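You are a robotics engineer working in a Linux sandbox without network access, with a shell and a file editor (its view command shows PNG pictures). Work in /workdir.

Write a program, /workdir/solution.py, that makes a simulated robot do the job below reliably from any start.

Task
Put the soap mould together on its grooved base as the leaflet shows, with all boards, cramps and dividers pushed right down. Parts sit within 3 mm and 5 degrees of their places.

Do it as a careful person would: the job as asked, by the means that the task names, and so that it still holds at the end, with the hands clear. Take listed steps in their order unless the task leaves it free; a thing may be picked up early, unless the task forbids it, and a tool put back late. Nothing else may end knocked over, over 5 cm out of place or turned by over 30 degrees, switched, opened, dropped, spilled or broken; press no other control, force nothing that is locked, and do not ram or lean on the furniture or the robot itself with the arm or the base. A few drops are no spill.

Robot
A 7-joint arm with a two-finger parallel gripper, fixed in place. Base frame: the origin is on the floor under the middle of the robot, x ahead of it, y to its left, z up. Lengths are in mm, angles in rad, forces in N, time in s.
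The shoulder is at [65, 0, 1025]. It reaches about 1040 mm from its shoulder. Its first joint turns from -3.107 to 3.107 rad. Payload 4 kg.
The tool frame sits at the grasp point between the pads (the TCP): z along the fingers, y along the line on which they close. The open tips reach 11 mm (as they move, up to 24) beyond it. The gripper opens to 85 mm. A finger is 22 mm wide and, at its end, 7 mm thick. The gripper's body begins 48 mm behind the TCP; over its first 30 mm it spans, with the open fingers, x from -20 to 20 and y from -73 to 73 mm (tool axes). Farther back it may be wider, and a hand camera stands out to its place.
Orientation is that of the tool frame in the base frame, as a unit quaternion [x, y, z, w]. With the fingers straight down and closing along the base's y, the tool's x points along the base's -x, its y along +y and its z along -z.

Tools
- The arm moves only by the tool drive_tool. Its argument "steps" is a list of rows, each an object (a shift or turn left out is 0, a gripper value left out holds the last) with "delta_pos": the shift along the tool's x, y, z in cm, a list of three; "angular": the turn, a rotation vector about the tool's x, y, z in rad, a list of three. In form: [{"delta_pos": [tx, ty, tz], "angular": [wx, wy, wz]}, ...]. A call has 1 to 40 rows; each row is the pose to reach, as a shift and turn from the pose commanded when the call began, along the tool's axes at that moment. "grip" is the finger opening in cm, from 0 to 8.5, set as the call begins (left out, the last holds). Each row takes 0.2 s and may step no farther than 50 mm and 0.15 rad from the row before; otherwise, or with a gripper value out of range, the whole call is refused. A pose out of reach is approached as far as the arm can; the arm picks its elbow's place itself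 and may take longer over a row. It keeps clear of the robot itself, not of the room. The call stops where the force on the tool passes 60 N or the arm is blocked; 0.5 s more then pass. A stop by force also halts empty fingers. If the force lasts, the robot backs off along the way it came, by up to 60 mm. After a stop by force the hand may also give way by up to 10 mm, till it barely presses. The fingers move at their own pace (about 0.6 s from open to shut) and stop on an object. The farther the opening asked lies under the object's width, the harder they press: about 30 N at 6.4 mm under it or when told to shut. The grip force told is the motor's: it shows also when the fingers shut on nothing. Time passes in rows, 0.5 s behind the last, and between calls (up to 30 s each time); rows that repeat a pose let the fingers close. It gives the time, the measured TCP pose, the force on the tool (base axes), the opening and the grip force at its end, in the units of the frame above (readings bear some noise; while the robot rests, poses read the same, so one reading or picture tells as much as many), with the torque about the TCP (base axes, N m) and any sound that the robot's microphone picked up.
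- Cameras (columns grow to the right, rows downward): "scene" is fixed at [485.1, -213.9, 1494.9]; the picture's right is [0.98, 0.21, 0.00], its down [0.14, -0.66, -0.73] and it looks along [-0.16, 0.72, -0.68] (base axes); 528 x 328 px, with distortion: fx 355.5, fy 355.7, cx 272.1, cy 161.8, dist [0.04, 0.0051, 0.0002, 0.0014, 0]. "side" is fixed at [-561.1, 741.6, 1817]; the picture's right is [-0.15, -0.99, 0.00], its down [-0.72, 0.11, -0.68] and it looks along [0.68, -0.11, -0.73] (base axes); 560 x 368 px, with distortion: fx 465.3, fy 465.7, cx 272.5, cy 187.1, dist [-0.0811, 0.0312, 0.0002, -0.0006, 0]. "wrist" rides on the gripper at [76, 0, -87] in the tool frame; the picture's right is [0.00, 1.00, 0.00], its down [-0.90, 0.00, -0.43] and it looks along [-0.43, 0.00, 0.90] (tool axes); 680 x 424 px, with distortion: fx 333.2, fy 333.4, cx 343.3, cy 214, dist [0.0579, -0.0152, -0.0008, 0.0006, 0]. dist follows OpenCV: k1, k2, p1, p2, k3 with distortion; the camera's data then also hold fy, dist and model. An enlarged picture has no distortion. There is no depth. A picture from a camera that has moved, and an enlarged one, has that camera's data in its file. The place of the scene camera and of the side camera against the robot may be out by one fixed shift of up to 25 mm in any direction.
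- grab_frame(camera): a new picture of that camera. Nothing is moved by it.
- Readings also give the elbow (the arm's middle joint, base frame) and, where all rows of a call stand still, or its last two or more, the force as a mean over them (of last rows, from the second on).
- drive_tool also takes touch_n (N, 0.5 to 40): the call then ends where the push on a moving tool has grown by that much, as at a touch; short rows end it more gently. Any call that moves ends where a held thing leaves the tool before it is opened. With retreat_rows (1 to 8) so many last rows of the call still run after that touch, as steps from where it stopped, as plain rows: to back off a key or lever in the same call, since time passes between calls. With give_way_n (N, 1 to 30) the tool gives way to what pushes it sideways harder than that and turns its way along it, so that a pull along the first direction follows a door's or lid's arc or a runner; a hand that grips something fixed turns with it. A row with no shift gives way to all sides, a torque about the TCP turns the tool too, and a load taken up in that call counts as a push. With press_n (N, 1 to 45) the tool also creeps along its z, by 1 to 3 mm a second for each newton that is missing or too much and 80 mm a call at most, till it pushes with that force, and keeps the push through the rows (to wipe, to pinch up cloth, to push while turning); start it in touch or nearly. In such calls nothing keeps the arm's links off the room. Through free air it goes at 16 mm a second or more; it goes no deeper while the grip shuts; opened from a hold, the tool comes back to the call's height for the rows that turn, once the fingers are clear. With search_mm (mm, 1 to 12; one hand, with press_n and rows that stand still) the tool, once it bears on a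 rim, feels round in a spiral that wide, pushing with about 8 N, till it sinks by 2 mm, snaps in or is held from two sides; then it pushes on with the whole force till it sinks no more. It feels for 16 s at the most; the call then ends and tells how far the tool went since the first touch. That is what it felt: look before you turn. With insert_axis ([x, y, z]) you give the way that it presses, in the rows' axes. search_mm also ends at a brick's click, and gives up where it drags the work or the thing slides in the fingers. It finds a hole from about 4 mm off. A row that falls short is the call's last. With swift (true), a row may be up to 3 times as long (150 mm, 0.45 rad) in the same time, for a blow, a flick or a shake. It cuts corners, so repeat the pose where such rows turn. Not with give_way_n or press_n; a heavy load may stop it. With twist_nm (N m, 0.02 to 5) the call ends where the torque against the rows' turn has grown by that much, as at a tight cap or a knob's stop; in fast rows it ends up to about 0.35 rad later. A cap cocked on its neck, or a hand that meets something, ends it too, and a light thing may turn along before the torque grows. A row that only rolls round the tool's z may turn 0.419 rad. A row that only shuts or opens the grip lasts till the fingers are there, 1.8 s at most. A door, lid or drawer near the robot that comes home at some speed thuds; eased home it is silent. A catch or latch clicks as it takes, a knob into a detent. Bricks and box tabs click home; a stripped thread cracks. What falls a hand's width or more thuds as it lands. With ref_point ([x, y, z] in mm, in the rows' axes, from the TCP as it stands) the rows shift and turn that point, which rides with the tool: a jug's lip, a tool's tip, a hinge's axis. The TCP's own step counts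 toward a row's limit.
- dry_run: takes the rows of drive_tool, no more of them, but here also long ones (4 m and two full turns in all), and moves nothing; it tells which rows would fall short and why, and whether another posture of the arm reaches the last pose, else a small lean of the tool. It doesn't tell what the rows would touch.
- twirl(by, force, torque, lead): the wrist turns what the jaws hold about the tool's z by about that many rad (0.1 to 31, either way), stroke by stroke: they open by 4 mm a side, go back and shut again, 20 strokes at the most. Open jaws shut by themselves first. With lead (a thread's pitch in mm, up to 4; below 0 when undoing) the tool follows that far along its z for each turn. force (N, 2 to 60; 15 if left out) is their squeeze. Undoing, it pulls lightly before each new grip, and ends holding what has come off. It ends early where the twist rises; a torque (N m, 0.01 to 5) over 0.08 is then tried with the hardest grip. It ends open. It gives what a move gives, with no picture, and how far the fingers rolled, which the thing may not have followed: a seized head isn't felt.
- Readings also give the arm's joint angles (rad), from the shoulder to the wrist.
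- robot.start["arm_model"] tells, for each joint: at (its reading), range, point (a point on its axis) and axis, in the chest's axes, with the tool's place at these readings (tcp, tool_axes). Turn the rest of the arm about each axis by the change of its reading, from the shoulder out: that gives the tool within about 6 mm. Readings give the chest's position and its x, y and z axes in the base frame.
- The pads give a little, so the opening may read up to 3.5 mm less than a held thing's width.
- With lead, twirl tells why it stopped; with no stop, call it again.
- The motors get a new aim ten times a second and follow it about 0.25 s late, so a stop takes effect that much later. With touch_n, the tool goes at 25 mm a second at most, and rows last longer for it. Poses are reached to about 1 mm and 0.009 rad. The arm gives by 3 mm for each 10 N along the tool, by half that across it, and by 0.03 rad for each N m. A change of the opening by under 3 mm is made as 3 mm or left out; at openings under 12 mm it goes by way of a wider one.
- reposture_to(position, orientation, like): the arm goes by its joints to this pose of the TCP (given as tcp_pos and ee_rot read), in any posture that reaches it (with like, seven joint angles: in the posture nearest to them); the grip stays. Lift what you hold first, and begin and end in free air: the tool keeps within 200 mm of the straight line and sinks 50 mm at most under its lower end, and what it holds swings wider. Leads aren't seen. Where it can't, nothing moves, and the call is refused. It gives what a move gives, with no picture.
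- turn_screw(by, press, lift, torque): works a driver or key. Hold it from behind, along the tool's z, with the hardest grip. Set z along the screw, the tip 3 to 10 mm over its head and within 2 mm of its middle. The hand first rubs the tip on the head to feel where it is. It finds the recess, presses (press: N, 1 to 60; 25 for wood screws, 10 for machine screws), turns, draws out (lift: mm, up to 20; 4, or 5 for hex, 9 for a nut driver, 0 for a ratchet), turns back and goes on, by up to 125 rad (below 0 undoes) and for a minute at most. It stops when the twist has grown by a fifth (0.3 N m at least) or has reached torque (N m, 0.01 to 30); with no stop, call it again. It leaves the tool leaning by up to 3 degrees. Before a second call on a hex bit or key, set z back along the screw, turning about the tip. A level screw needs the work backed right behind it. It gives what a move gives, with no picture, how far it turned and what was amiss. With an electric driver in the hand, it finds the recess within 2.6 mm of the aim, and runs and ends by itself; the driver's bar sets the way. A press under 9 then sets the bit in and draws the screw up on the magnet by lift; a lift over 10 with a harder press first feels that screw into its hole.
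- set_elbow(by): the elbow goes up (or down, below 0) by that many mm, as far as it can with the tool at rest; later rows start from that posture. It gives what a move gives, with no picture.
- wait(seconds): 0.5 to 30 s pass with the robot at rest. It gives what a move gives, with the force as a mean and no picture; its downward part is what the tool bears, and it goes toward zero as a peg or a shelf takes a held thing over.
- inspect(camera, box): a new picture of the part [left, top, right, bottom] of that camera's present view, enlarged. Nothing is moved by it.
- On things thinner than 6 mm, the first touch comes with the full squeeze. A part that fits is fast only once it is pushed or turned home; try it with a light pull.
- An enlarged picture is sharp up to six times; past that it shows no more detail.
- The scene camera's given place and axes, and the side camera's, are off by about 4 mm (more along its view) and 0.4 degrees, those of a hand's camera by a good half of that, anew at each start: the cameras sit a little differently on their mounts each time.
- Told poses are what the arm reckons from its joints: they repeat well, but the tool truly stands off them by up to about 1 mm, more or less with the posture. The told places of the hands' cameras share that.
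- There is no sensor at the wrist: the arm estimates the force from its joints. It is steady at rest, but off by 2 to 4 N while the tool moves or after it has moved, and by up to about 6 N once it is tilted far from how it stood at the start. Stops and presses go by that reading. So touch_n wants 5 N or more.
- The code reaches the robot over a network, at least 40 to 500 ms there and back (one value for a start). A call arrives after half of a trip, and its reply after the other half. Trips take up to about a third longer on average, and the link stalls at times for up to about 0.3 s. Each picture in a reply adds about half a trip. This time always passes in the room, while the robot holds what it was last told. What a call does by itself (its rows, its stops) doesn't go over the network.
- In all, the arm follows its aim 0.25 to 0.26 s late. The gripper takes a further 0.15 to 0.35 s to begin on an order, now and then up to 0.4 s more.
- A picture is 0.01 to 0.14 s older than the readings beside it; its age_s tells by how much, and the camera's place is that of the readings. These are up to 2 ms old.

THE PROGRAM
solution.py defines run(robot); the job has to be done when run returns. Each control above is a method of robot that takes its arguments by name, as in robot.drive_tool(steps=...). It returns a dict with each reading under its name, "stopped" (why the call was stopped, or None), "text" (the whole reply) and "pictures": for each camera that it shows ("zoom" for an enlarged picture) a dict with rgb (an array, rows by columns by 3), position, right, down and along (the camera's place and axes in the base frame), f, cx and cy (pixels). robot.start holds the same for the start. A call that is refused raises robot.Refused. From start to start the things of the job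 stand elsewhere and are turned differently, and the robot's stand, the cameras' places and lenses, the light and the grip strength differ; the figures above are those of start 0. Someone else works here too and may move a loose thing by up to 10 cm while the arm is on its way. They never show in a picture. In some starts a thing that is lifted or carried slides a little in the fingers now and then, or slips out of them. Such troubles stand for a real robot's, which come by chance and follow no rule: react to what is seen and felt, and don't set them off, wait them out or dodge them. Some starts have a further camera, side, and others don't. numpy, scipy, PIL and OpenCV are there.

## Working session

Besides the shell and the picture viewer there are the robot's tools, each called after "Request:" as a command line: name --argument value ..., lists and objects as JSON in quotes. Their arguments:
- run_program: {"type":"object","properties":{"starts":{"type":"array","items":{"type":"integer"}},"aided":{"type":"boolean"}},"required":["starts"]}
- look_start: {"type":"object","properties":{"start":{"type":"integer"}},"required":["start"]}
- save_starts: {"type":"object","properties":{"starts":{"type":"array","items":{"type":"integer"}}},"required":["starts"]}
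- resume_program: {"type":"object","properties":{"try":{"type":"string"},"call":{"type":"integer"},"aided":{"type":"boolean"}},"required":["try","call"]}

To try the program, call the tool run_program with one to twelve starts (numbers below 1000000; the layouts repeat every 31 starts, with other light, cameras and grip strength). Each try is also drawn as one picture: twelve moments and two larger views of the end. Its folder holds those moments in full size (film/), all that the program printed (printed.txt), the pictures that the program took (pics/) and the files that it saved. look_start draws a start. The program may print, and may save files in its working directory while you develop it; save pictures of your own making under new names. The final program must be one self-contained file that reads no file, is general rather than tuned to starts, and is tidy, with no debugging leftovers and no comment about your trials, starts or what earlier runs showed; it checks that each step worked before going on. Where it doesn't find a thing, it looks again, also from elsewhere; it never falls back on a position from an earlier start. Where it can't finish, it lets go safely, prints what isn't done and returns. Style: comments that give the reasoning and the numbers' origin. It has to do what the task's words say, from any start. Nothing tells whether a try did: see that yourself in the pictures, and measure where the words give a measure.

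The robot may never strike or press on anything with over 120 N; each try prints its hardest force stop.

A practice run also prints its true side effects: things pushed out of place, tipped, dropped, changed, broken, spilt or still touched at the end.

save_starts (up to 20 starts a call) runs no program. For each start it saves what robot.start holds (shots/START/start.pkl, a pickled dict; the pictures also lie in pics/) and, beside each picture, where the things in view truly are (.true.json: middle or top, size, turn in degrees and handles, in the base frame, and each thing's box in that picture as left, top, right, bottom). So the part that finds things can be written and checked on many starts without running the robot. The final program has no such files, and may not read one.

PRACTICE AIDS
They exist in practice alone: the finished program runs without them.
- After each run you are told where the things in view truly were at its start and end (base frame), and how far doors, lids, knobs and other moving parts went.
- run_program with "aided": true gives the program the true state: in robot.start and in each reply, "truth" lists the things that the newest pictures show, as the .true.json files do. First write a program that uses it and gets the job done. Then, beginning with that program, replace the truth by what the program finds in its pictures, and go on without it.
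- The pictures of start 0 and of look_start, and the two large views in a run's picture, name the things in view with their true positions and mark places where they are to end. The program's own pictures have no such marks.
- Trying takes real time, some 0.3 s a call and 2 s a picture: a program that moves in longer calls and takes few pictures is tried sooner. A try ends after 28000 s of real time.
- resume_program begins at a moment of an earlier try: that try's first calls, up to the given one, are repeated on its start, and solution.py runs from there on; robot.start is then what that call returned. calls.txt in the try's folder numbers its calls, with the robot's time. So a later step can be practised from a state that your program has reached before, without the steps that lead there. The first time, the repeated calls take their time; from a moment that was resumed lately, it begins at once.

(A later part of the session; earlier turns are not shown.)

```bash
cd /workdir && cat src/e_arm.py src/f_bench.py
```

```text
# ---------------------------------------------------------------------------------------------
# The arm
# ---------------------------------------------------------------------------------------------

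class Trouble(Exception):
    """A step didn't go as it should, so what is known of the bench can't be trusted any more."""


DOWN = turn(x=np.pi)    # the fingers down, the camera toward +x
WRIST = 309.5           # from the TCP back to the middle of the wrist, by the arm's model
REACH = 731.0           # from the shoulder to there; at 737 the elbow is straight
GIVE = 0.75             # mm by which the tool lags its aim for each newton, as felt in pushes
WIND = 3.2              # the last joint turns 3.05 rad each way, and the elbow's swing adds the rest


class Arm:
    """`pose` is where the tool is, and `aim` where it was told to be. They differ by up to half
    a millimetre and a quarter of a degree in free air, and by what the arm gives in a touch."""

    def __init__(self, robot):
        self.robot = robot
        first, second = robot.start["arm_model"]["point"][:2]
        self.shoulder = np.add(robot.start["chest position"], (first[0], first[1], second[2]))
        self._read(robot.start)

    def _read(self, reply):
        self.aim = self.pose = pose(Rotation.from_quat(reply["ee_rot"]).as_matrix(), reply["tcp_pos"])
        self.opening, self.force = reply["grip_width"], np.array(reply["ft_force"])
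        self.joints, self.elbow = reply["joint angles"], np.array(reply["elbow"])

    @property
    def lag(self):
        """How far the tool is held up by what it pushes on."""
        return self.pose[2, 3] - self.aim[2, 3]

    @property
    def hand(self):
        return Body(Hand(self.opening), [Link(self.pose)])

    @property
    def limbs(self):
        """All of the arm that may stand in a fixed camera's view."""
        out = [self.hand, Body(HAND_CAMERA, [Link(self.pose @ CAMERA_BODY)])]
        for first, last in ((self.shoulder, self.elbow), (self.elbow, carry(self.pose, (0, 0, -WRIST)))):
            axes = Rotation.align_vectors(last - first, (0, 0, 1))[0].as_matrix()
            out.append(Body(LIMB, [Link(pose(axes, (first + last) / 2) @ shift(z=-LIMB.height / 2))]))
        return out

    def drive(self, goals, opening=None, touch=None, **options):
        """Goes through the poses, one a row. Tells whether a touch of that many newtons ended
        the move; where no touch is expected, a stop is trouble."""
        if opening is not None:
            options["grip"] = float(np.clip(opening, 0, 85)) / 10
        if touch:
            options["touch_n"] = touch
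        steps = [difference(self.aim, goal) for goal in goals]
        rows = [{"delta_pos": (step[:3] / 10).tolist(), "angular": step[3:].tolist()} for step in steps]
        reply = self.robot.drive_tool(steps=rows, **options)
        self._read(reply)
        if not reply["stopped"]:
            self.aim = goals[-1]
        elif not touch:
            raise Trouble(f"the arm stopped ({reply['stopped']})")
        return bool(reply["stopped"])

    def set_opening(self, opening):
        # The gripper may take 0.75 s to begin, hence the rows that stand still.
        self.drive([self.aim] * 4, opening)

    def line(self, goal, pace):
        """The rows of a short move in a straight line, at `pace` mm a row."""
        step = difference(self.aim, goal)
        rows = max(np.linalg.norm(step[:3]) / pace, np.linalg.norm(step[3:]) / 0.08, 1)
        count = min(int(np.ceil(rows)), 40)
        return [self.aim @ offset(step * (i + 1) / count) for i in range(count)]

    def straight(self, goal, pace, touch=None):
        return self.drive(self.line(goal, pace), touch=touch)

    def ease_off(self):
        """Takes the push off the tool, so that it doesn't spring ahead as the fingers open."""
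        if self.lag > 1.5:
            self.straight(shift(z=self.lag) @ self.aim, 5)

    def polar(self, tool):
        """A pose as bearing and distance from the shoulder, height, the hand's turn against the
        bearing (about the last joint's angle) and its two tilts."""
        x, y, _ = tool[:3, 3] - self.shoulder
        quaternion = Rotation.from_matrix((tool @ DOWN)[:3, :3]).as_quat()
        yaw = 2 * np.arctan2(quaternion[2], quaternion[3])
        tilts = difference(turn(z=yaw) @ DOWN, tool)[3:5]
        return np.r_[np.arctan2(y, x), np.hypot(x, y), tool[2, 3], wrap(yaw - np.arctan2(y, x)), tilts]

    def from_polar(self, bearing, distance, z, yaw=0.0, roll=0.0, pitch=0.0):
        return (shift(*self.shoulder[:2]) @ turn(z=bearing) @ shift(distance, 0, z)
                @ turn(z=yaw) @ DOWN @ turn(roll, pitch))

    def lean(self, tool, hinge):
        """The least turn about the x axis of `hinge` that brings the tool's pose within reach:
        its angle, and the turn as it applies to poses in the base frame."""
        angles = np.outer(np.arange(0, 1.2, 0.004), (1, -1)).ravel()
        wrist, shoulder = carry(inverse(hinge), [carry(tool, (0, 0, -WRIST)), self.shoulder])
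        across = complex(*wrist[1:]) * np.exp(1j * angles) - complex(*shoulder[1:])
        within = np.hypot(abs(across), wrist[0] - shoulder[0]) <= REACH
        angle = angles[within.argmax() if within.any() else -1]
        return angle, hinge @ turn(x=angle) @ inverse(hinge)

    def within_reach(self, tool):
        """The pose itself or, if it is too far, the same with the fingers leaning outward."""
        hinge = shift(*tool[:3, 3]) @ turn(z=self.polar(tool)[0] + np.pi / 2)
        return self.lean(tool, hinge)[1] @ tool

    def arc(self, start, goal):
        """The rows from one pose to another, round the shoulder and without winding the last
        joint through its stop."""
        first, last = self.polar(start), self.polar(goal)
        first[3] = self.joints[6] + wrap(first[3] - self.joints[6])
        nearest = first[3] + wrap(last[3] - first[3])
        if abs(nearest) < max(WIND, abs(first[3]) + 0.01):
            last[3] = nearest

        def path(shares):
            return [self.within_reach(self.from_polar(*first + (last - first) * s)) for s in shares]

        marks = path(np.linspace(0, 1, 11))
        legs = np.array([difference(a, b) for a, b in zip(marks, marks[1:])]).reshape(-1, 2, 3)
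        # A row may make 50 mm and 0.15 rad; the first and last two are shorter, for a soft ride.
        count = int(np.ceil(10 * (np.linalg.norm(legs, axis=2) / (44, 0.125)).max())) + 2
        speeds = np.minimum(3, np.minimum(np.arange(count) + 1, count - np.arange(count)))
        return path(np.cumsum(speeds) / speeds.sum())

    def swing(self, *goals, opening=None, lead=()):
        """A move through free air by way of the goals, after the rows `lead`."""
        rows, batch = list(lead), []
        for goal in goals:
            rows += self.arc(rows[-1] if rows else self.pose, goal)
        for row in rows:
            if len(batch) == 39 or batch and np.linalg.norm(difference(self.aim, batch[-1])[3:]) > 2.9:
                self.drive(batch, opening)
                batch = []
            batch.append(row)
        self.drive(batch + batch[-1:], opening)
        # The aim is only reckoned, so it is kept from drifting off.
        limit = np.array(spread(0.6, 0.005))
        self.aim = self.pose @ offset(np.clip(difference(self.pose, self.aim), -limit, limit))

    def raise_elbow(self):
        """Once the elbow has swung aside, it doesn't come back by itself."""
        if abs(self.joints[2]) > 0.8:
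            self._read(self.robot.set_elbow(by=150))


# ---------------------------------------------------------------------------------------------
# The bench: what stands where
# ---------------------------------------------------------------------------------------------

# Expected errors, per axis in mm and rad.
POSTURE = spread(0.5, 0.0015)                       # of a told pose of the hand
STANDING = (5, 5, 0.1, 1e-3, 1e-3, 0.03)            # of a part on the bench, in a survey
CLOSE_UP = (1, 1, 0.02, 1e-4, 1e-4, 0.008)          # of the same, from look to look
FALLEN = spread(1.5, 0.02)                          # of a part that may lie in any way
SEATED = (0.3, 0.3, 0.1, 0.004, 0.001, 0.003)       # of a part in the mould, from look to look
PROUD = (0.3, 0.3, 1.5, 0.004, 0.012, 0.003)        # of the same, if it may not be right down
HELD = (0.5, 0.4, 0.4, 0.002, 0.012, 0.004)         # of a part between the pads
SEEN = 0.5              # a part in its place has a support of 0.6 to 0.9, a wrong place under 0.45
LOOK_DOWN = 0.445       # the pitch of the hand at which its camera looks straight down


class Bench:
    def __init__(self, arm, seats):
        self.arm, self.seats = arm, seats
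        pictures = arm.robot.start["pictures"]
        self.hand = Link(arm.pose)
        self.mount = Link(inverse(arm.pose) @ camera_pose(pictures["wrist"]), spread(2.5, 0.005))
        # The fixed camera is aimed at the work, which lies about a hand's length under the shoulder.
        scene = camera_pose(pictures["scene"])
        ahead = (arm.shoulder[2] - 250 - scene[2, 3]) / scene[2, 2]
        self.bearing = arm.polar(shift(*carry(scene, (0, 0, ahead))) @ DOWN)[0]
        self.top = self.scene = self.base = self.holder = self.held = self.room = None
        self.loose, self.fallen = [], set()

    @property
    def seated(self):
        return [seat.part for seat in self.seats if seat.part]

    @property
    def missing(self):
        """The shapes of the kit whose place isn't known."""
        shapes = [seat.shape for seat in self.seats if not seat.part]
        for part in self.loose + [self.held] * bool(self.held):
            shapes.remove(part.shape)
        return shapes

    @property
    def level(self):
        return self.top.value[2, 3]

    @property
    def mould(self):
        return [self.base] + self.seated

    @property
    def highest(self):
        return max(body.corners[:, 2].max() for body in self.but(self.held))

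    def but(self, *bodies):
        """All known bodies but these."""
        known = self.mould + self.loose + [self.holder, self.held]
        return [body for body in known if body and body not in bodies]

    def settle(self, seat, part):
        """Takes a part to be right down in a seat, wherever it has wandered within its play."""
        wandered = difference(self.base.pose @ seat.place, part.pose) * (1, 1, 0, 0, 0, 1)
        part.attach(self.base.links, seat.place @ offset(wandered), SEATED)
        seat.part = part

    def lay(self, part, place):
        """Takes a part to lie anyhow at a place. Its link's axes are the bench's own."""
        part.attach([self.top], inverse(self.top.value) @ place, FALLEN, pose(place[:3, :3].T, part.shape.middle))
        self.fallen.add(part)
        return part

    def tool_for(self, place):
        """The tool's pose that brings the held part to a place."""
        return place @ inverse(chained(self.held.links[1:])[-1])

    def look(self):
        picture = self.arm.robot.grab_frame(camera="wrist")["pictures"]["wrist"]
        # The camera's told place is finer than the reading of the tool's pose.
        self.hand.value = self.arm.pose = camera_pose(picture) @ inverse(self.mount.expected)
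        return View(picture, [Link(self.arm.pose, POSTURE), self.mount], [self.arm.hand])

    def enlarge(self, whole, points, times):
        """The part of a view round these points, enlarged by so many times at the most."""
        pixels = whole.project(points)[0]
        share = np.clip((np.ptp(pixels, axis=0) / whole.size).max(), 1 / times, 1)
        half = (whole.size * share / 2).astype(int)
        middle = np.clip((pixels.min(0) + pixels.max(0)) // 2, half, whole.size - half).astype(int)
        camera, screens = ("scene", self.arm.limbs) if whole is self.scene else ("wrist", [self.arm.hand])
        reply = self.arm.robot.inspect(camera=camera, box=np.r_[middle - half, middle + half].tolist())
        picture = reply["pictures"]["zoom"]
        aside = Link(inverse(camera_pose(whole.picture)) @ camera_pose(picture))
        return View(picture, whole.links + [aside], screens)

    # -- Surveys ------------------------------------------------------------------------------

    def view_from(self, bearing, distance, height, yaw=0.0, pitch=LOOK_DOWN):
        """A view from so far round from the shoulder, so far out and at least so high over it."""
        arm = self.arm
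        z = max(arm.shoulder[2] + height, self.highest + 70 if self.base else 0)
        up = shift(z=max(z - 30 - arm.pose[2, 3], 0)) @ arm.pose
        arm.swing(up, arm.from_polar(bearing, distance, z, yaw, 0, pitch), opening=None if self.scene else 85)
        return self.look()

    def survey(self):
        """Finds the base and the parts. A view covers about 600 by 300 mm, so two arcs
        of them cover the arm's reach; if something is missing, more views are taken."""
        stops = [(b, 420, 50) for b in (0.75, 0.25, -0.25, -0.75)]
        stops += [(b, 650, 50) for b in (-0.75, -0.25, 0.25, 0.75)]
        if not self.scene:
            # Views with the hand turned far both ways tell how the camera truly sits on it.
            stops += [(0.25, 600, 15, 1.3, 0.2), (-0.25, 600, 15, -1.3, 0.2)]
        more = [(b, 560, 50) for b in (-1.1, -0.5, 0, 0.5, 1.1)] + [(b, 780, 50) for b in (1.0, 0.55)]
        views = []
        for round_ in (stops, more):
            views += [self.view_from(self.bearing + bearing, *rest) for bearing, *rest in round_]
            if self.find_base(views):
                self.find_parts(views)
                if not self.missing:
                    break
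        if not self.base or support(views, self.mould, self.loose)[0] < SEEN:
            raise Trouble("the base is not to be seen")
        self.room = free_room(views, self.level, self.base.pose[:3, 3])
        if not self.scene:
            self.top.expect(self.top.value, spread(0.7, 0.002))
            self.place_scene_camera()

    def place_scene_camera(self):
        """The fixed camera may be 30 mm off its told place; the known things tell where it is."""
        picture = self.arm.robot.grab_frame(camera="scene")["pictures"]["scene"]
        link = Link(inverse(self.top.value) @ camera_pose(picture), spread(15, 0.007))
        self.scene, bodies = View(picture, [self.top, link], self.arm.limbs), self.but()
        steps = lattice(x=(42, 1.5), y=(42, 1.5), z=(30, 10))
        link.value = link.value @ offset(search([self.scene], bodies, link, steps)[0])
        fit([self.scene], bodies, [link], reach=4)
        views = [self.enlarge(self.scene, np.concatenate([body.corners for body in some]), 6)
                 for some in (bodies, [self.base])]
        fit(views, bodies, [link], reach=2)

    def adjust(self, views, bodies, reach):
        """Fits the bodies, and with them the errors in the told poses of the views."""
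        links = [body.link for body in bodies] + [view.links[0] for view in views]
        fit(views, bodies, links, self.but(self.held, *bodies), reach)

    def calibrate(self, views, bodies, reach):
        """The same, and the bench's height and the camera's place on the hand as well. The
        finger pads, which the camera sees, tie it to the tool."""
        fingers = Link(np.eye(4), spread(0.3, 0.002))
        pads = [Body(PAD, [fingers, Link(shift(0, sign * (self.arm.opening + PAD.width) / 2,
                                               Hand(self.arm.opening).tip - PAD.height))])
                for sign in (-1, 1)]
        own = [View(view.picture, [self.mount]) for view in views[::4]]
        links = [body.link for body in bodies] + [view.links[0] for view in views]
        fit(own, pads, [self.mount], reach=3)
        fit(views + own, bodies + pads, links + [self.top, self.mount, fingers], reach=reach)

    def find_base(self, views):
        if self.base:
            self.adjust(views, self.mould, 3)
            if support(views, self.mould)[0] > SEEN:
                return True
        # The bench's height is unknown at first: the one at which the views agree is taken.
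        levels = [self.level] if self.base else self.arm.shoulder[2] - np.arange(230, 340, 8)
        faces = [face for z in levels for face in top_faces(views, BASE.length, BASE.width, z + BASE.height)]
        for _, face in sorted(faces, key=lambda face: -face[0])[:4]:
            place = face @ shift(z=-BASE.height)
            if self.base:
                if abs(wrap(heading(place) - heading(self.base.pose))) > np.pi / 2:
                    place = place @ HALF_TURN
                self.base.link.expect(inverse(self.top.value) @ place, STANDING)
                base = self.base
                self.adjust(views, [base], 4)
            else:
                self.top = Link(shift(*place[:3, 3]), (0.01, 0.01, 10, 1e-3, 1e-3, 1e-5))
                base = self.stand(BASE, place)
                self.calibrate(views, [base], 6)
            if support(views, [base] + self.seated)[0] > SEEN:
                self.base = base
                return True
        return False

    def stand(self, shape, place):
        return Body(shape, [self.top, Link(inverse(self.top.value) @ place, STANDING)])

    def find_parts(self, views):
        """First the parts that clearly stand, the long ones before the short ones that would also
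        match a stretch of them. Then the rest, among the edges that are left over."""
        self.loose = []
        for shape in sorted(set(self.missing), key=lambda shape: -shape.length):
            self.accept(views, self.standing(views, shape), SEEN + 0.15)
        self.find_holder(views)
        (self.adjust if self.scene else self.calibrate)(views, self.but(self.held), 2)
        for shape in self.missing:
            self.find_stray(views, shape)
        for seat in self.seats:
            if seat.part and support(views, [seat.part], self.but(seat.part, self.held))[0] < SEEN - 0.15:
                seat.part = None
                self.find_stray(views, seat.shape)

    def standing(self, views, shape):
        """Guesses at a part that stands on the bench or, if it is a divider, in the holder."""
        white = shape in DIVIDERS
        z = self.level + shape.height + RACK_FLOOR * white
        for face in top_faces(views, shape.length, shape.width, z, white, 8):
            body = self.stand(shape, face[1] @ shift(z=-shape.height))
            fit(views, [body], [body.link], self.but(self.held), 3)
            if shape.one_sided:
                face_grooves(views, body)
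            yield body

    def lying(self, views, shape, known=()):
        """Guesses at a part that lies anyhow."""
        for place in [*known, *fallen_places(views, shape, self.level)]:
            body = self.lay(Body(shape, [self.top]), place)
            fit(views, [body], [body.link], self.but(self.held), 3)
            yield body

    def accept(self, views, guesses, least):
        rated = [(*support(views, [body], self.but(self.held), 0.7), body) for body in guesses]
        for shown, amount, body in sorted(rated, key=lambda entry: (0.45 - entry[0]) * entry[1]):
            if (body.shape in self.missing and shown > least and amount > 12
                    and not any(body.overlaps(other) for other in self.but(self.held))):
                self.loose.append(body)

    def find_stray(self, views, shape):
        if shape in self.missing:
            views = [view.without(self.but(self.held)) for view in views]
            self.accept(views, self.standing(views, shape), SEEN + 0.2)
        if shape in self.missing:
            self.accept(views, self.lying(views, shape), SEEN + 0.1)

    def find_holder(self, views):
        """The holder is where it was, or stands across the dividers with each of them in a slot."""
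        places = [body.pose @ turn(z=np.pi / 2) @ shift(x, 0, -RACK_FLOOR)
                  for body in self.loose if body.shape in DIVIDERS for x in RACK_X]
        guesses = [self.stand(HOLDER, place) for place in places[:len(RACK_X)]] + [self.holder] * bool(self.holder)
        others = self.but(self.held, self.holder)
        for guess in guesses:
            fit(views, [guess], [guess.link], others, 3)
        self.holder = max(guesses, key=lambda guess: support(views, [guess], others)[0], default=None)

    def examine(self, part):
        """Measures a fallen part in enlarged views from both sides. Only these show by its grooves
        and slots which way round it lies."""
        shape, views = part.shape, []
        bearing, distance = self.arm.polar(shift(*part.corners.mean(0)) @ DOWN)[:2]
        frame = part.corners + 25 * np.sign(part.corners - part.corners.mean(0))
        for aside in (130, -130):
            views.append(self.enlarge(self.view_from(bearing + aside / distance, distance - 90, -50), frame, 3))
        views.append(self.enlarge(self.scene, frame, 6))
        others = self.but(part)
        guesses = [self.lay(Body(shape, [self.top]), part.pose @ shift(*shape.middle) @ turn(*axis)
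                            @ shift(*-shape.middle)) for axis in np.pi * np.eye(4, 3)]
        rated = []
        for guess in guesses:
            guess.link.spread = np.array(spread(6, 0.06))
            for reach in (6, 1.5):
                fit(views, [guess], [guess.link], others, reach)
            shown, amount = support(views, [guess], others, 0.7)
            if shape is not END or guess.pose[2, 2] >= 0:       # an end board is alike both ways up
                rated.append(((shown - 0.45) * amount, shown, guess.pose))
        _, shown, place = max(rated, key=lambda entry: entry[0])
        if shown < SEEN:
            raise Trouble(f"the {shape.name} is no longer where it was")
        self.lay(part, place)

    # -- Close looks --------------------------------------------------------------------------

    def look_at(self, *bodies):
        """The hand's camera lies in a held part's plane, and tells best where it is crosswise. The
        fixed camera sees it from aside, with its height and pitch."""
        wrist = self.look()
        corners = np.concatenate([body.corners for body in bodies])
        return [wrist, self.enlarge(self.scene, corners + 12 * np.sign(corners - corners.mean(0)), 6)]

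    def track(self, views, bodies, *lattices):
        """Fits bodies where they were last known; the first carries the rest. It is moved by a step
        of each lattice only if that matches the pictures clearly better. Tells whether it is there."""
        first, links, others = bodies[0].link, [body.link for body in bodies], self.but(*bodies)
        if bodies[0] is not self.held:      # the bench seems to move as the error of the told pose changes
            links.append(self.top)

        def state():
            return first.expected, [link.value for link in links]

        def restore(expected, values):
            first.expected = expected
            for link, value in zip(links, values):
                link.value = value

        def settle():
            fit(views, bodies, links, others, 1.0)
            shown, amount = support(views, bodies, others)
            return shown * (amount > 3), state()

        before, guess = state(), first.value
        shown, best = settle()
        for steps in lattices:
            restore(*before)
            first.value = guess
            step, gain = search(views, bodies, first, steps, others)
            if gain > 2:
                guess = guess @ offset(step)
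        if guess is not before[1][0]:
            first.expect(guess, first.spread)
            moved = settle()
            if moved[0] > shown + 0.03:
                shown, best = moved
        restore(*(best if shown > SEEN else before))
        return shown > SEEN

    def see_part(self, part):
        views = self.look_at(part) if part in self.fallen else [self.look()]
        part.link.spread = np.array(FALLEN if part in self.fallen else CLOSE_UP)
        if not self.track(views, [part], lattice(x=(5, 0.5), y=(4, 0.5), yaw=(0.015, 0.005))):
            raise Trouble(f"the {part.shape.name} is no longer where it was")

    def see_mould(self, views):
        self.base.link.expect(self.base.link.value, CLOSE_UP)
        for seat in self.seats:
            if seat.part:
                self.settle(seat, seat.part)
        if not self.track(views, self.mould, lattice(x=(4, 0.5), y=(4, 0.5), yaw=(0.012, 0.004))):
            raise Trouble("the base is no longer where it was")

    def see_seated(self, views, seat):
        """How far each end of the part in a seat stands proud."""
        part = seat.part
        part.link.spread = np.array(PROUD)
        self.track(views, [part] + self.but(part, self.holder, *self.loose), lattice(z=(12, 0.5), pitch=(0.05, 0.005)))
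        if support(views, [part], self.but(part))[0] < SEEN - 0.1:
            raise Trouble(f"the {part.shape.name} is not in its place")
        return carry(inverse(self.base.pose) @ part.pose, part.shape.feet)[:, 2] - seat.floor

    def see_held(self, views):
        """A part may slide and turn between the pads: its long edges tell how far down and round,
        and then its ends how far along."""
        if self.arm.opening < 1.5:
            raise Trouble(f"the {self.held.shape.name} is not in the fingers")
        if not self.track(views, [self.held], lattice(z=(25, 0.5), pitch=(0.25, 0.005)),
                          lattice(x=(20, 0.25), z=(1.5, 0.5), pitch=(0.015, 0.005))):
            raise Trouble(f"the {self.held.shape.name} has shifted in the fingers")
```

```bash
cd /workdir && cat src/g_plan.py src/h_job.py
```

```text
# ---------------------------------------------------------------------------------------------
# The plan: where each part goes, and how it is held on the way
# ---------------------------------------------------------------------------------------------

RIM = GROOVE_FLOOR + SIDE.height        # the top of the sides and ends, over the base's underside


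class Seat:
    """A part's place on the base, and the way down to it.

    `gates` are the heights of the part's foot, from the top down, at which it enters a joint.
    The parts in the seats `bounds` hold it lengthwise, and those in `guides` crosswise. The fingers
    let go `early` by so many mm where they would otherwise meet another part.
    """

    def __init__(self, shape, place, gates, bounds=(), guides=(), early=0.0):
        self.shape, self.place, self.gates, self.floor = shape, place, gates, place[2, 3]
        self.release = self.floor + early
        self.bounds, self.guides = bounds, guides
        self.part = None

    def ways_round(self):
        return [self.place] if self.shape.one_sided else [self.place, self.place @ HALF_TURN]

    def takes(self, base, part):
        """Whether a loose part stands on the way into this seat; if so, that way round is kept."""
        for place in self.ways_round():
            off = inverse(base.pose @ place) @ part.pose
            misses = abs(carry(off, self.shape.feet) - self.shape.feet)
            if part.upright and misses[:, :2].max() < 5 and misses[:, 2].min() < self.gates[0] - self.floor - 1:
                self.place = place
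                return True
        return False

    def bearing_points(self, base, neighbours):
        """The points of this seat's middle line that lie in the neighbours, as drawn and as the
        neighbours really sit within their own play."""
        drawn, real = [], []
        for other in neighbours:
            point = carry(self.place, ((inverse(self.place) @ other.place)[0, 3], 0, 0))
            drawn.append(np.r_[point[:2], RIM])
            real.append(carry(inverse(base.pose) @ other.part.pose @ inverse(other.place), drawn[-1]))
        return carry(inverse(self.place), drawn), carry(inverse(self.place), real)

    def aim(self, base, z):
        """Where the part has to be, with its foot at height z, to pass midway between all."""
        along = across = yaw = 0.0
        if self.bounds:
            drawn, real = self.bearing_points(base, self.bounds)
            along = (real - drawn)[:, 0].mean()
        if self.guides:
            drawn, real = self.bearing_points(base, self.guides)
            across = real[:, 1].mean()
            if len(self.guides) == 2:
                yaw = (real[1, 1] - real[0, 1]) / (real[1, 0] - real[0, 0])
        return base.pose @ self.place @ shift(along, across, z - self.floor) @ turn(z=yaw)


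def leaflet():
    """The leaflet's steps in their order, each a list of seats."""
    def both_ways(place):
        return place, HALF_TURN @ place

    def crosswise(x, z):
        return shift(x, 0, z) @ turn(z=np.pi / 2)

    floor, notch = BASE.height, GROOVE_FLOOR + NOTCH_FLOOR
    sides = [Seat(SIDE, place, [floor]) for place in both_ways(shift(0, -SIDE_Y, GROOVE_FLOOR))]
    ends = [Seat(END, place, [RIM], sides, sides) for place in both_ways(crosswise(END_X, floor))]
    cramps = [Seat(CRAMP, place, [RIM, RIM - CRAMP_LEG], sides, sides, early=3.5)
              for place in both_ways(crosswise(CRAMP_X, notch - CRAMP_LEG))]
    long = [Seat(LONG, shift(z=floor), [RIM], ends, ends)]
    shorts = [Seat(SHORT, crosswise(x, floor), [floor + LONG.height, RIM, floor + SLOT_DEPTH],
                   sides + 2 * long, long, early=27) for x in SLOT_X]
    return [sides, ends, cramps, long, shorts]


# How far the finger tips reach under a part's top. Only their last 17 mm are slim, and a cramp
# is let go with its top just 16 mm over the end board, which leaves no room for a finger beside it.
DEPTHS = {SIDE: (30, 17), END: (28, 17), CRAMP: (15,), LONG: (28,), SHORT: (25,)}
PITCHES = (0, 0.15, -0.15, 0.3, -0.3, 0.45, -0.45, 0.65)     # of the hand, in the part's plane
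GAP = 5.5       # between a part and each open finger


class Grasp:
    """A way to hold a shape; `tool` is the tool's pose in the shape's frame.

    The hand comes over the face toward which `face` turns the shape's z, and shuts along where it
    turns the y. The camera is over the end at `sign` times x, and the fingers stand `x` from the
    middle toward that end. A `skew` turns the hand about the tip of one finger, the other deeper.
    """

    def __init__(self, shape, sign, x, pitch, depth, face=np.eye(4), skew=0.0):
        self.shape, self.x, self.pitch, self.depth = shape, x, pitch, depth
        core = BAR if shape is CRAMP else shape
        _, self.width, height = np.ptp(carry(inverse(face), core.corners), axis=0)
        self.by_edges = self.width > shape.width + 1
        floor = shift(z=shape.height - core.height / 2) @ face @ shift(z=height / 2 - depth)
        edge = shift(y=np.sign(skew) * self.width / 2)
        self.width *= np.cos(skew)
        floor = floor @ edge @ turn(x=skew) @ shift(y=-np.sign(skew) * self.width / 2) @ turn(z=np.pi * (sign < 0))
        tips = floor @ shift(x, 0, PAD.length / 2 * abs(np.sin(pitch))) @ DOWN @ turn(y=pitch)
        self.tool = tips @ shift(z=-Hand(self.width).tip)
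        self.pivot = pose(floor[:3, :3], carry(tips, (0, 0, -depth / 2)))
        # The hand's way out, for each mm that it draws off the face.
        self.out = face[:3, 2] if face[2, 2] > 0.9 else -tips[:3, 2] / np.cos(pitch)
        self.cost = 12 * abs(pitch) + 60 * abs(skew) + abs(x) / (2 if shape in TIGHT else 6) - depth / 2

    def drawn_out(self, place, by):
        return shift(*place[:3, :3] @ self.out * by)

    def at_pick(self, arm, place):
        """The tool's pose, opening and lean at a part that stands there. Beyond its upright reach
        the hand leans across the part, which then tips toward it as the fingers shut."""
        tool, hinge, over = place @ self.tool, place @ self.pivot, self.drawn_out(place, self.depth + 10)
        roll = arm.lean(over @ tool, over @ hinge)[0]
        opening = self.width + 2 * GAP + 45 * abs(roll)
        return hinge @ turn(x=roll) @ inverse(hinge) @ tool, opening, roll

    def roll_at(self, arm, place):
        """How far the held part has to lean for the arm to bring its foot there."""
        return arm.lean(place @ self.tool, place)[0]


def grasps(shape, mount):
    """The ways to hold a shape by its top. Farther than 60 mm from its middle, a board's weight would
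    turn it between the pads. To tell where it is lengthwise, the camera has to see an end, slot or
    groove of it; over the fingers, the picture spans slopes of -0.63 to 0.09."""
    edges = shape.edges
    marks = edges[(edges[:, 0, 2] == shape.height) & (edges[:, 0, 1] != edges[:, 1, 1]), 0]
    places = [x for x in range(-60, 61, 5) if abs(x) < shape.length / 2 - 19]
    for way in itertools.product((1, -1), places, PITCHES, DEPTHS[shape]):
        grasp = Grasp(shape, *way)
        _, down, ahead = carry(inverse(grasp.tool @ mount), marks).T
        if ((down > -0.52 * ahead) & (down < 0)).any():
            yield grasp


def obstacles(bodies, near):
    """The points of the bodies that a hand at this point might touch."""
    points = np.concatenate([carry(body.pose, body.shape.outline) for body in bodies])
    return points[np.linalg.norm(points - near, axis=1) < 170]


def awkwardness(arm, tool, opening, points):
    """A cost that grows as the hand comes within 6 mm of a point and as its last joint nears its stop."""
    room = clearance(Hand(opening), tool, points[points[:, 2] > tool[2, 3] - 45])
    return max(6 - room, 0) ** 2 + 10 * max(abs(arm.polar(tool)[3]) - 2.7, 0)


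def choose(bench, seats, parts):
    """The seat to fill next, with the part, grasp and way round for it. Parts are shared out
    among all the open seats, so that the last one isn't left with a part that doesn't suit it."""
    arm, shape = bench.arm, seats[0].shape
    ways = list(grasps(shape, bench.mount.value))

    def pick_costs(part):
        place = part.pose
        points = obstacles(bench.but(part), carry(place, shape.middle))
        for grasp in ways:
            tool, opening, roll = grasp.at_pick(arm, place)
            yield grasp.cost + 60 * abs(roll) + awkwardness(arm, tool, opening, points)

    def put_costs(seat, place):
        points = obstacles(bench.but(*parts), carry(place, shape.middle))
        over, low = (place @ shift(z=z - seat.floor) for z in (seat.gates[0] + 8, seat.release + 2))
        for grasp in ways:
            yield (400 * abs(grasp.roll_at(arm, over))
                   + awkwardness(arm, low @ grasp.tool, shape.width + 2 * GAP, points))

    picks, best = {part: list(pick_costs(part)) for part in parts}, {}
    for seat in seats:
        puts = np.array([list(put_costs(seat, bench.base.pose @ place)) for place in seat.ways_round()])
        for part in parts:
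            costs = puts + picks[part]
            i, j = np.unravel_index(costs.argmin(), costs.shape)
            best[seat, part] = costs[i, j], picks[part][j], seat, part, ways[j], seat.ways_round()[i]
    shares = [[best[pair] for pair in zip(order, parts)] for order in itertools.permutations(seats)]
    share = min(shares, key=lambda moves: sum(move[0] for move in moves))
    return min(share, key=lambda move: move[1])[2:]


# ---------------------------------------------------------------------------------------------
# Setting a fallen part up again
#
# The hand can lean by 45 degrees each way, so one grasp turns a part by a quarter. One that lies
# flat is taken by its edges and stood on its end. Then it can be taken by its faces and set upright.
# ---------------------------------------------------------------------------------------------

QUARTERS = np.arange(4) * np.pi / 2


def all_grasps(shape):
    core = BAR if shape is CRAMP else shape
    faces = [turn(y=angle) for angle in QUARTERS] + [turn(x=angle) for angle in QUARTERS[1::2]]
    for face in faces:
        length, width, height = np.ptp(carry(inverse(face), core.corners), axis=0)
        by_edges = width > shape.width + 1
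        places = np.linspace(-1, 1, 2 * int(np.sqrt(length) / 3.3) + 1) * np.clip(length / 2 - 16, 0, 100)
        depths = (max(height - 3, 3.7),) if by_edges else (min(height - 3, 28), 12)
        skews = (0, 0.3, -0.3) if by_edges else (0,)
        for *way, skew in itertools.product((1, -1), places, (0, 0.4, -0.4, 0.78, -0.78), depths, skews):
            yield Grasp(shape, *way, face, skew)


def strain(bench, tool, opening):
    """A cost that grows with the hand's lean, as the wrist gets too far from the shoulder or too near
    it, as the last joint (which a lean turns as well) nears its stop, and as the hand meets the bench."""
    arm, lean = bench.arm, np.arccos(-tool[2, 2].clip(-1, 1))
    wrist = np.linalg.norm(carry(tool, (0, 0, -WRIST)) - arm.shoulder)
    lowest = tool[2, 3] + (Hand(opening).boxes * tool[2, :3]).min(1).sum(1).min()
    return (20 * lean ** 2 + 1000 * max(lean - 0.9, 0) + 2 * max(wrist + 50 - REACH, 380 - wrist, 0)
            + 80 * max(abs(arm.polar(tool)[3]) + lean - 2.9, 0) + 8 * max(bench.level - lowest, 0) ** 2)


def rests(bench, shape, by_edges):
    """Poses to set a part down in, each with a cost for lack of room and for the work that is left."""
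    arm = bench.arm
    spots = np.array([arm.from_polar(bench.bearing + bearing, distance, bench.level)[:3, 3]
                      for bearing in np.arange(-1.1, 1.1, 0.03) for distance in range(480, 660, 15)])
    known = cKDTree(np.concatenate([carry(body.pose, body.shape.outline)[:, :2] for body in bench.but(bench.held)]))

    def on_bench(lie):
        corners = carry(lie, shape.corners - shape.middle)
        ends = carry(lie, shape.feet)
        points = spots[:, None] + np.linspace(*ends, 9)
        room = np.minimum(bench.room(points), known.query(points[..., :2])[0]).min(1).clip(0, 110)
        spot = np.argmax(room - 0.02 * np.linalg.norm(spots - arm.pose[:3, 3], axis=1))
        place = shift(*spots[spot]) @ shift(z=-corners[:, 2].min()) @ lie @ shift(*-shape.middle)
        return max(70 - room[spot], 0) ** 2 / 20, place

    def next_strain(place):
        """Of taking a part that stands on its end by the faces, from over its top edge."""
        grasp = Grasp(shape, -np.sign(place[2, 0]), 0, -0.78, 20)
        return min(strain(bench, place @ grasp.tool @ turn(z=angle), 20) for angle in (0, np.pi))

    for yaw in bench.bearing + np.arange(12) * np.pi / 6:
        cost, place = on_bench(turn(z=yaw))
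        yield cost, place
        for angle in QUARTERS[1::2]:
            cost, place = on_bench(turn(z=yaw) @ turn(x=angle))
            yield cost + 200, place
            if not (by_edges and shape in DIVIDERS):
                cost, place = on_bench(turn(z=yaw) @ turn(y=angle))
                yield cost + 30 + next_strain(place), place
    if by_edges and shape in DIVIDERS:
        # A divider won't stand on its end alone, but the gap between an end board and its cramp holds it.
        gap = (END_X + END.width / 2 + CRAMP_X - CRAMP.width / 2) / 2
        for x, yaw, angle in itertools.product((gap, -gap), QUARTERS[1::2], QUARTERS[1::2]):
            place = (bench.base.pose @ shift(x, 0, BASE.height + shape.length / 2) @ turn(z=yaw) @ turn(y=angle)
                     @ shift(*-shape.middle))
            yield 30 + next_strain(place), place


def choose_turn(bench, part):
    """A grasp on a fallen part, and a pose nearer to upright to set it down in."""
    others = bench.but(part)
    points = np.concatenate([carry(body.pose, body.shape.outline) for body in others])

    def cost(grasp, place):
        opening = grasp.width + 2 * GAP
        tools = [grasp.drawn_out(place, by) @ place @ grasp.tool for by in (0, grasp.depth + 10)]
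        total = strain(bench, tools[0], opening)
        if total < 400:
            hand = Hand(opening)
            near = points[np.linalg.norm(points - tools[0][:3, 3], axis=1) < 220]
            room = min(min(clearance(hand, tool, near), clearance(HAND_CAMERA, tool @ CAMERA_BODY, near)) for tool in tools)
            tips = carry(tools[0], [(x, y * (opening / 2 + 4), hand.tip) for x in (-11, 11) for y in (-1, 1)])
            sunk = min(clearance(body.shape, body.pose, tips) for body in others)
            total += 3 * max(4 - room, 0) ** 2 + 8 * min(sunk, 0) ** 2
        return total

    ways = [grasp for grasp in all_grasps(part.shape) if (part.pose @ grasp.tool)[2, 2] < -0.3
            and clearance(Hand(grasp.width + 2 * GAP), grasp.tool, part.shape.outline) > 3]
    picks = sorted(((grasp.cost + cost(grasp, part.pose), grasp) for grasp in ways), key=lambda pick: pick[0])
    places = {by_edges: list(rests(bench, part.shape, by_edges)) for by_edges in (False, True)}
    best = np.inf, None, None
    for first, grasp in picks:
        for left, place in places[grasp.by_edges]:
            if first + left < best[0] and (place @ grasp.tool)[2, 2] < -0.3:
                total = first + left + cost(grasp, place)
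                if total < best[0]:
                    best = total, grasp, place
    return best


# ---------------------------------------------------------------------------------------------
# The job
# ---------------------------------------------------------------------------------------------

HEADROOM = 40.0     # mm between what travels and what stands; a held part may sag by 25 of them
HOVER = 3.0         # mm; a part's foot over a gate while it is lined up
TOUCH = 10.0        # N; well over the error in the arm's force
PUSH = 25.0         # N; the most that one stroke may add
PRESS = 45.0        # N; the stiffest fits need that much
RIGHT_DOWN = 1.8    # mm; the task allows 3, and heights are seen to about 1


class Fitting:
    """Brings the held part down into its seat, by sight and by touch.

    The joints have 1 mm of play, and their eased edges take a part from about 1.3 mm off. A
    corner that catches turns the part between the pads before the arm feels it, so the part
    passes each gate in a short stroke with a look behind it.
    """

    def __init__(self, bench, seat, grasp):
        self.bench, self.arm, self.part, self.seat = bench, bench.arm, bench.held, seat
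        self.roll = grasp.roll_at(self.arm, seat.aim(bench.base, seat.gates[0] + 8))

    def see(self):
        views = self.bench.look_at(self.part)
        self.bench.see_held(views)
        self.bench.see_mould(views)

    def aim(self, z):
        """The part's pose with its foot at height z. A cramp's legs would wedge in the notches,
        so they go over the sides 4 mm beside them."""
        aside = 4 * (self.seat.shape is CRAMP and z > self.seat.gates[1] + 8)
        return self.seat.aim(self.bench.base, z) @ shift(y=aside) @ turn(x=self.roll)

    def heights(self):
        return carry(inverse(self.bench.base.pose) @ self.part.pose, self.part.shape.feet)[:, 2]

    def line_up(self, z):
        """Each move ends up to a millimetre off at the corners, so it takes turns of moving and
        looking till one falls well. The drag of a joint bends the arm aside by a millimetre more,
        so a part that drags is lined up with the push kept on."""
        feet, trim, limit = self.part.shape.feet, np.zeros(6), np.array(spread(1.0, 0.006))
        bend = self.arm.aim @ inverse(self.arm.pose) if self.arm.lag > 1.5 else np.eye(4)
        for turns in range(10):
            miss = inverse(self.aim(z)) @ self.part.pose
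            if (abs(carry(miss, feet) - feet) < np.multiply((0.35, 0.4, 1.2), 1 + 0.13 * turns)).all():
                return
            if turns:
                trim = np.clip(trim + 0.6 * difference(miss, np.eye(4)) * (1, 1, 1, 0, 1, 1), -limit, limit)
            # Rocking the part a little about its foot makes the arm's steps fall differently.
            rock = turn(x=0.006 * np.sin(2.4 * turns))
            self.arm.straight(bend @ self.bench.tool_for(self.aim(z) @ offset(trim) @ rock), 12)
            if turns % 5 == 0:
                self.see()
            else:
                self.bench.look()

    def stroke(self, z):
        """Straight down, just as the part is lined up."""
        self.arm.straight(shift(z=z - self.heights().mean()) @ self.arm.aim, 4, PUSH)

    def sink(self, z):
        """Tells whether the part got down to height z. One that drags is held up by a share of
        each stroke, and so gets more of them, as long as it stays level."""
        for _ in range(4 if self.part.shape in DIVIDERS else 1):
            self.stroke(z)
            self.see()
            if self.heights().max() < z + 2.5 or np.ptp(self.heights()) > 3.5:
                break
        return self.heights().max() < z + 4

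    def pass_gate(self, gate):
        z = gate + HOVER
        if gate < self.seat.gates[0]:
            self.sink(z)
            z = self.heights().mean()
        for _ in range(5):
            self.line_up(z)
            if self.part.shape is CRAMP and gate < RIM:
                # There is no way back: out of the notches, a cramp would take the sides along.
                return self.stroke(self.seat.release)
            if self.sink(max(gate - 8, self.seat.release)):
                return
            # Lifting frees a corner that has caught.
            self.arm.straight(shift(z=self.arm.lag + 2) @ self.arm.aim, 4)
            z = gate + HOVER
        raise Trouble(f"the {self.part.shape.name} doesn't go down")

    def insert(self):
        self.see()
        for gate in self.seat.gates:
            if self.heights().max() > gate - 4:
                self.pass_gate(gate)
        if self.seat.release < self.seat.gates[-1] - 8:
            self.stroke(self.seat.release - 2)


class Job:
    def __init__(self, robot):
        self.arm = Arm(robot)
        self.steps = leaflet()
        self.bench = Bench(self.arm, sum(self.steps, []))

    def travel(self, goal, opening=None):
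        """Draws the hand up slowly out of where it is, and goes over all things to the goal."""
        arm, bench = self.arm, self.bench
        lead = arm.line(shift(z=30) @ arm.aim, 10.5)
        points = [(0, 0, Hand(0).tip)]
        if bench.held:
            points = carry(inverse(arm.pose) @ bench.held.pose, bench.held.shape.corners)
        hang = max(tool[2, 3] - carry(tool, points)[:, 2].min() for tool in arm.arc(lead[-1], goal))
        z = max(carry(body.pose, body.shape.corners)[:, 2].max() for body in bench.but(bench.held))
        ends = [shift(z=max(z + HEADROOM + hang - tool[2, 3], 0)) @ tool for tool in (lead[-1], goal)]
        if opening is None:
            arm.swing(*ends, goal, lead=lead)
        else:
            arm.swing(ends[0], lead=lead)
            arm.raise_elbow()
            arm.swing(ends[1], goal, opening=opening)

    def pick(self, part, grasp):
        arm, bench = self.arm, self.bench
        tool, opening, _ = grasp.at_pick(arm, part.pose)
        self.travel(shift(z=100) @ tool, opening)
        bench.see_part(part)
        arm.swing(shift(z=grasp.depth + 8) @ grasp.at_pick(arm, part.pose)[0])
        bench.see_part(part)
        if arm.straight(grasp.at_pick(arm, part.pose)[0], 4, TOUCH):
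            raise Trouble(f"the fingers met something beside the {part.shape.name}")
        bench.see_part(part)
        # The pads square the part up crosswise, and leave it as it is within its own plane.
        planned = inverse(grasp.tool)
        within = difference(planned, inverse(arm.pose) @ part.pose) * (1, 0, 1, 0, 1, 0)
        arm.set_opening(0)
        bench.loose.remove(part)
        bench.held = part
        part.attach([bench.hand], planned @ offset(within), HELD, grasp.pivot)
        bench.see_held(bench.look_at(part))

    def put(self, seat, grasp):
        arm, bench, part = self.arm, self.bench, self.bench.held
        fitting = Fitting(bench, seat, grasp)
        self.travel(bench.tool_for(fitting.aim(seat.gates[0] + HEADROOM)))
        fitting.insert()
        arm.ease_off()
        bench.look()
        top = carry(part.pose, (0, 0, part.shape.height))
        bench.held = None
        bench.settle(seat, part)
        arm.set_opening(part.shape.width + 2 * GAP)
        if part.shape in TIGHT:
            self.press(part, top)
        else:
            arm.straight(shift(z=70) @ arm.aim, 12)

    def press(self, part, top):
        """Pushes a part right down with the tips of the shut fingers, set aslant on a point of its top."""
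        arm, over = self.arm, shift(*top) @ shift(z=12)
        yaw = heading(arm.pose) - 0.5 * np.sign(arm.joints[6])
        tool = over @ turn(z=yaw) @ DOWN @ shift(z=-Hand(0).tip)
        tool = arm.lean(tool, over @ turn(z=arm.polar(tool)[0] + np.pi / 2))[1] @ tool
        if arm.pose[2, 3] < tool[2, 3]:
            arm.straight(shift(z=tool[2, 3] - arm.pose[2, 3]) @ arm.aim, 10)
        arm.swing(tool, opening=0)
        way = over[2, 3] - part.pose[2, 3] - part.shape.height
        arm.straight(shift(z=-way - GIVE * PRESS) @ arm.aim, 5, touch=40)
        arm.straight(shift(z=30) @ tool, 15)

    def inspect(self, seats):
        """Sees that the parts in these seats are right down, and presses any that isn't."""
        bench = self.bench
        for _ in range(2 + len(seats)):
            views = bench.look_at(*[seat.part for seat in seats])
            bench.see_mould(views)
            proud = {seat: bench.see_seated(views, seat) for seat in seats}
            seat = max(seats, key=lambda seat: proud[seat].max())
            if proud[seat].max() < RIGHT_DOWN:
                return
            part, ends = seat.part, proud[seat]
            toward = 0.7 * np.clip((ends[0] - ends[1]) / ends.max(), -1, 1)
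            top = carry(part.pose, (toward * part.shape.length / 2, 0, part.shape.height))
            bench.settle(seat, part)
            self.press(part, top)
        raise Trouble(f"the {part.shape.name} doesn't stay down")

    def assemble(self):
        self.bench.survey()
        for step in self.steps:
            while seats := [seat for seat in step if not seat.part]:
                if not self.bench.held:
                    self.seat, part, self.grasp, self.seat.place = choose(self.bench, seats)
                    self.pick(part, self.grasp)
                self.put(self.seat, self.grasp)
                self.inspect([self.seat])
        self.inspect(self.bench.seats)

    def work(self):
        for _ in range(4):
            try:
                self.assemble()
                break
            except Trouble:
                if self.bench.held and (self.arm.opening < 1 or self.bench.held.pose[2, 3] < self.bench.level + 92):
                    self.arm.ease_off()
                    self.arm.set_opening(self.arm.opening + 2 * GAP)
                    self.bench.held = None
                self.arm.swing(shift(z=150) @ self.arm.pose, lead=self.arm.line(shift(z=30) @ self.arm.aim, 10.5))


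def run(robot):
    Job(robot).work()
```

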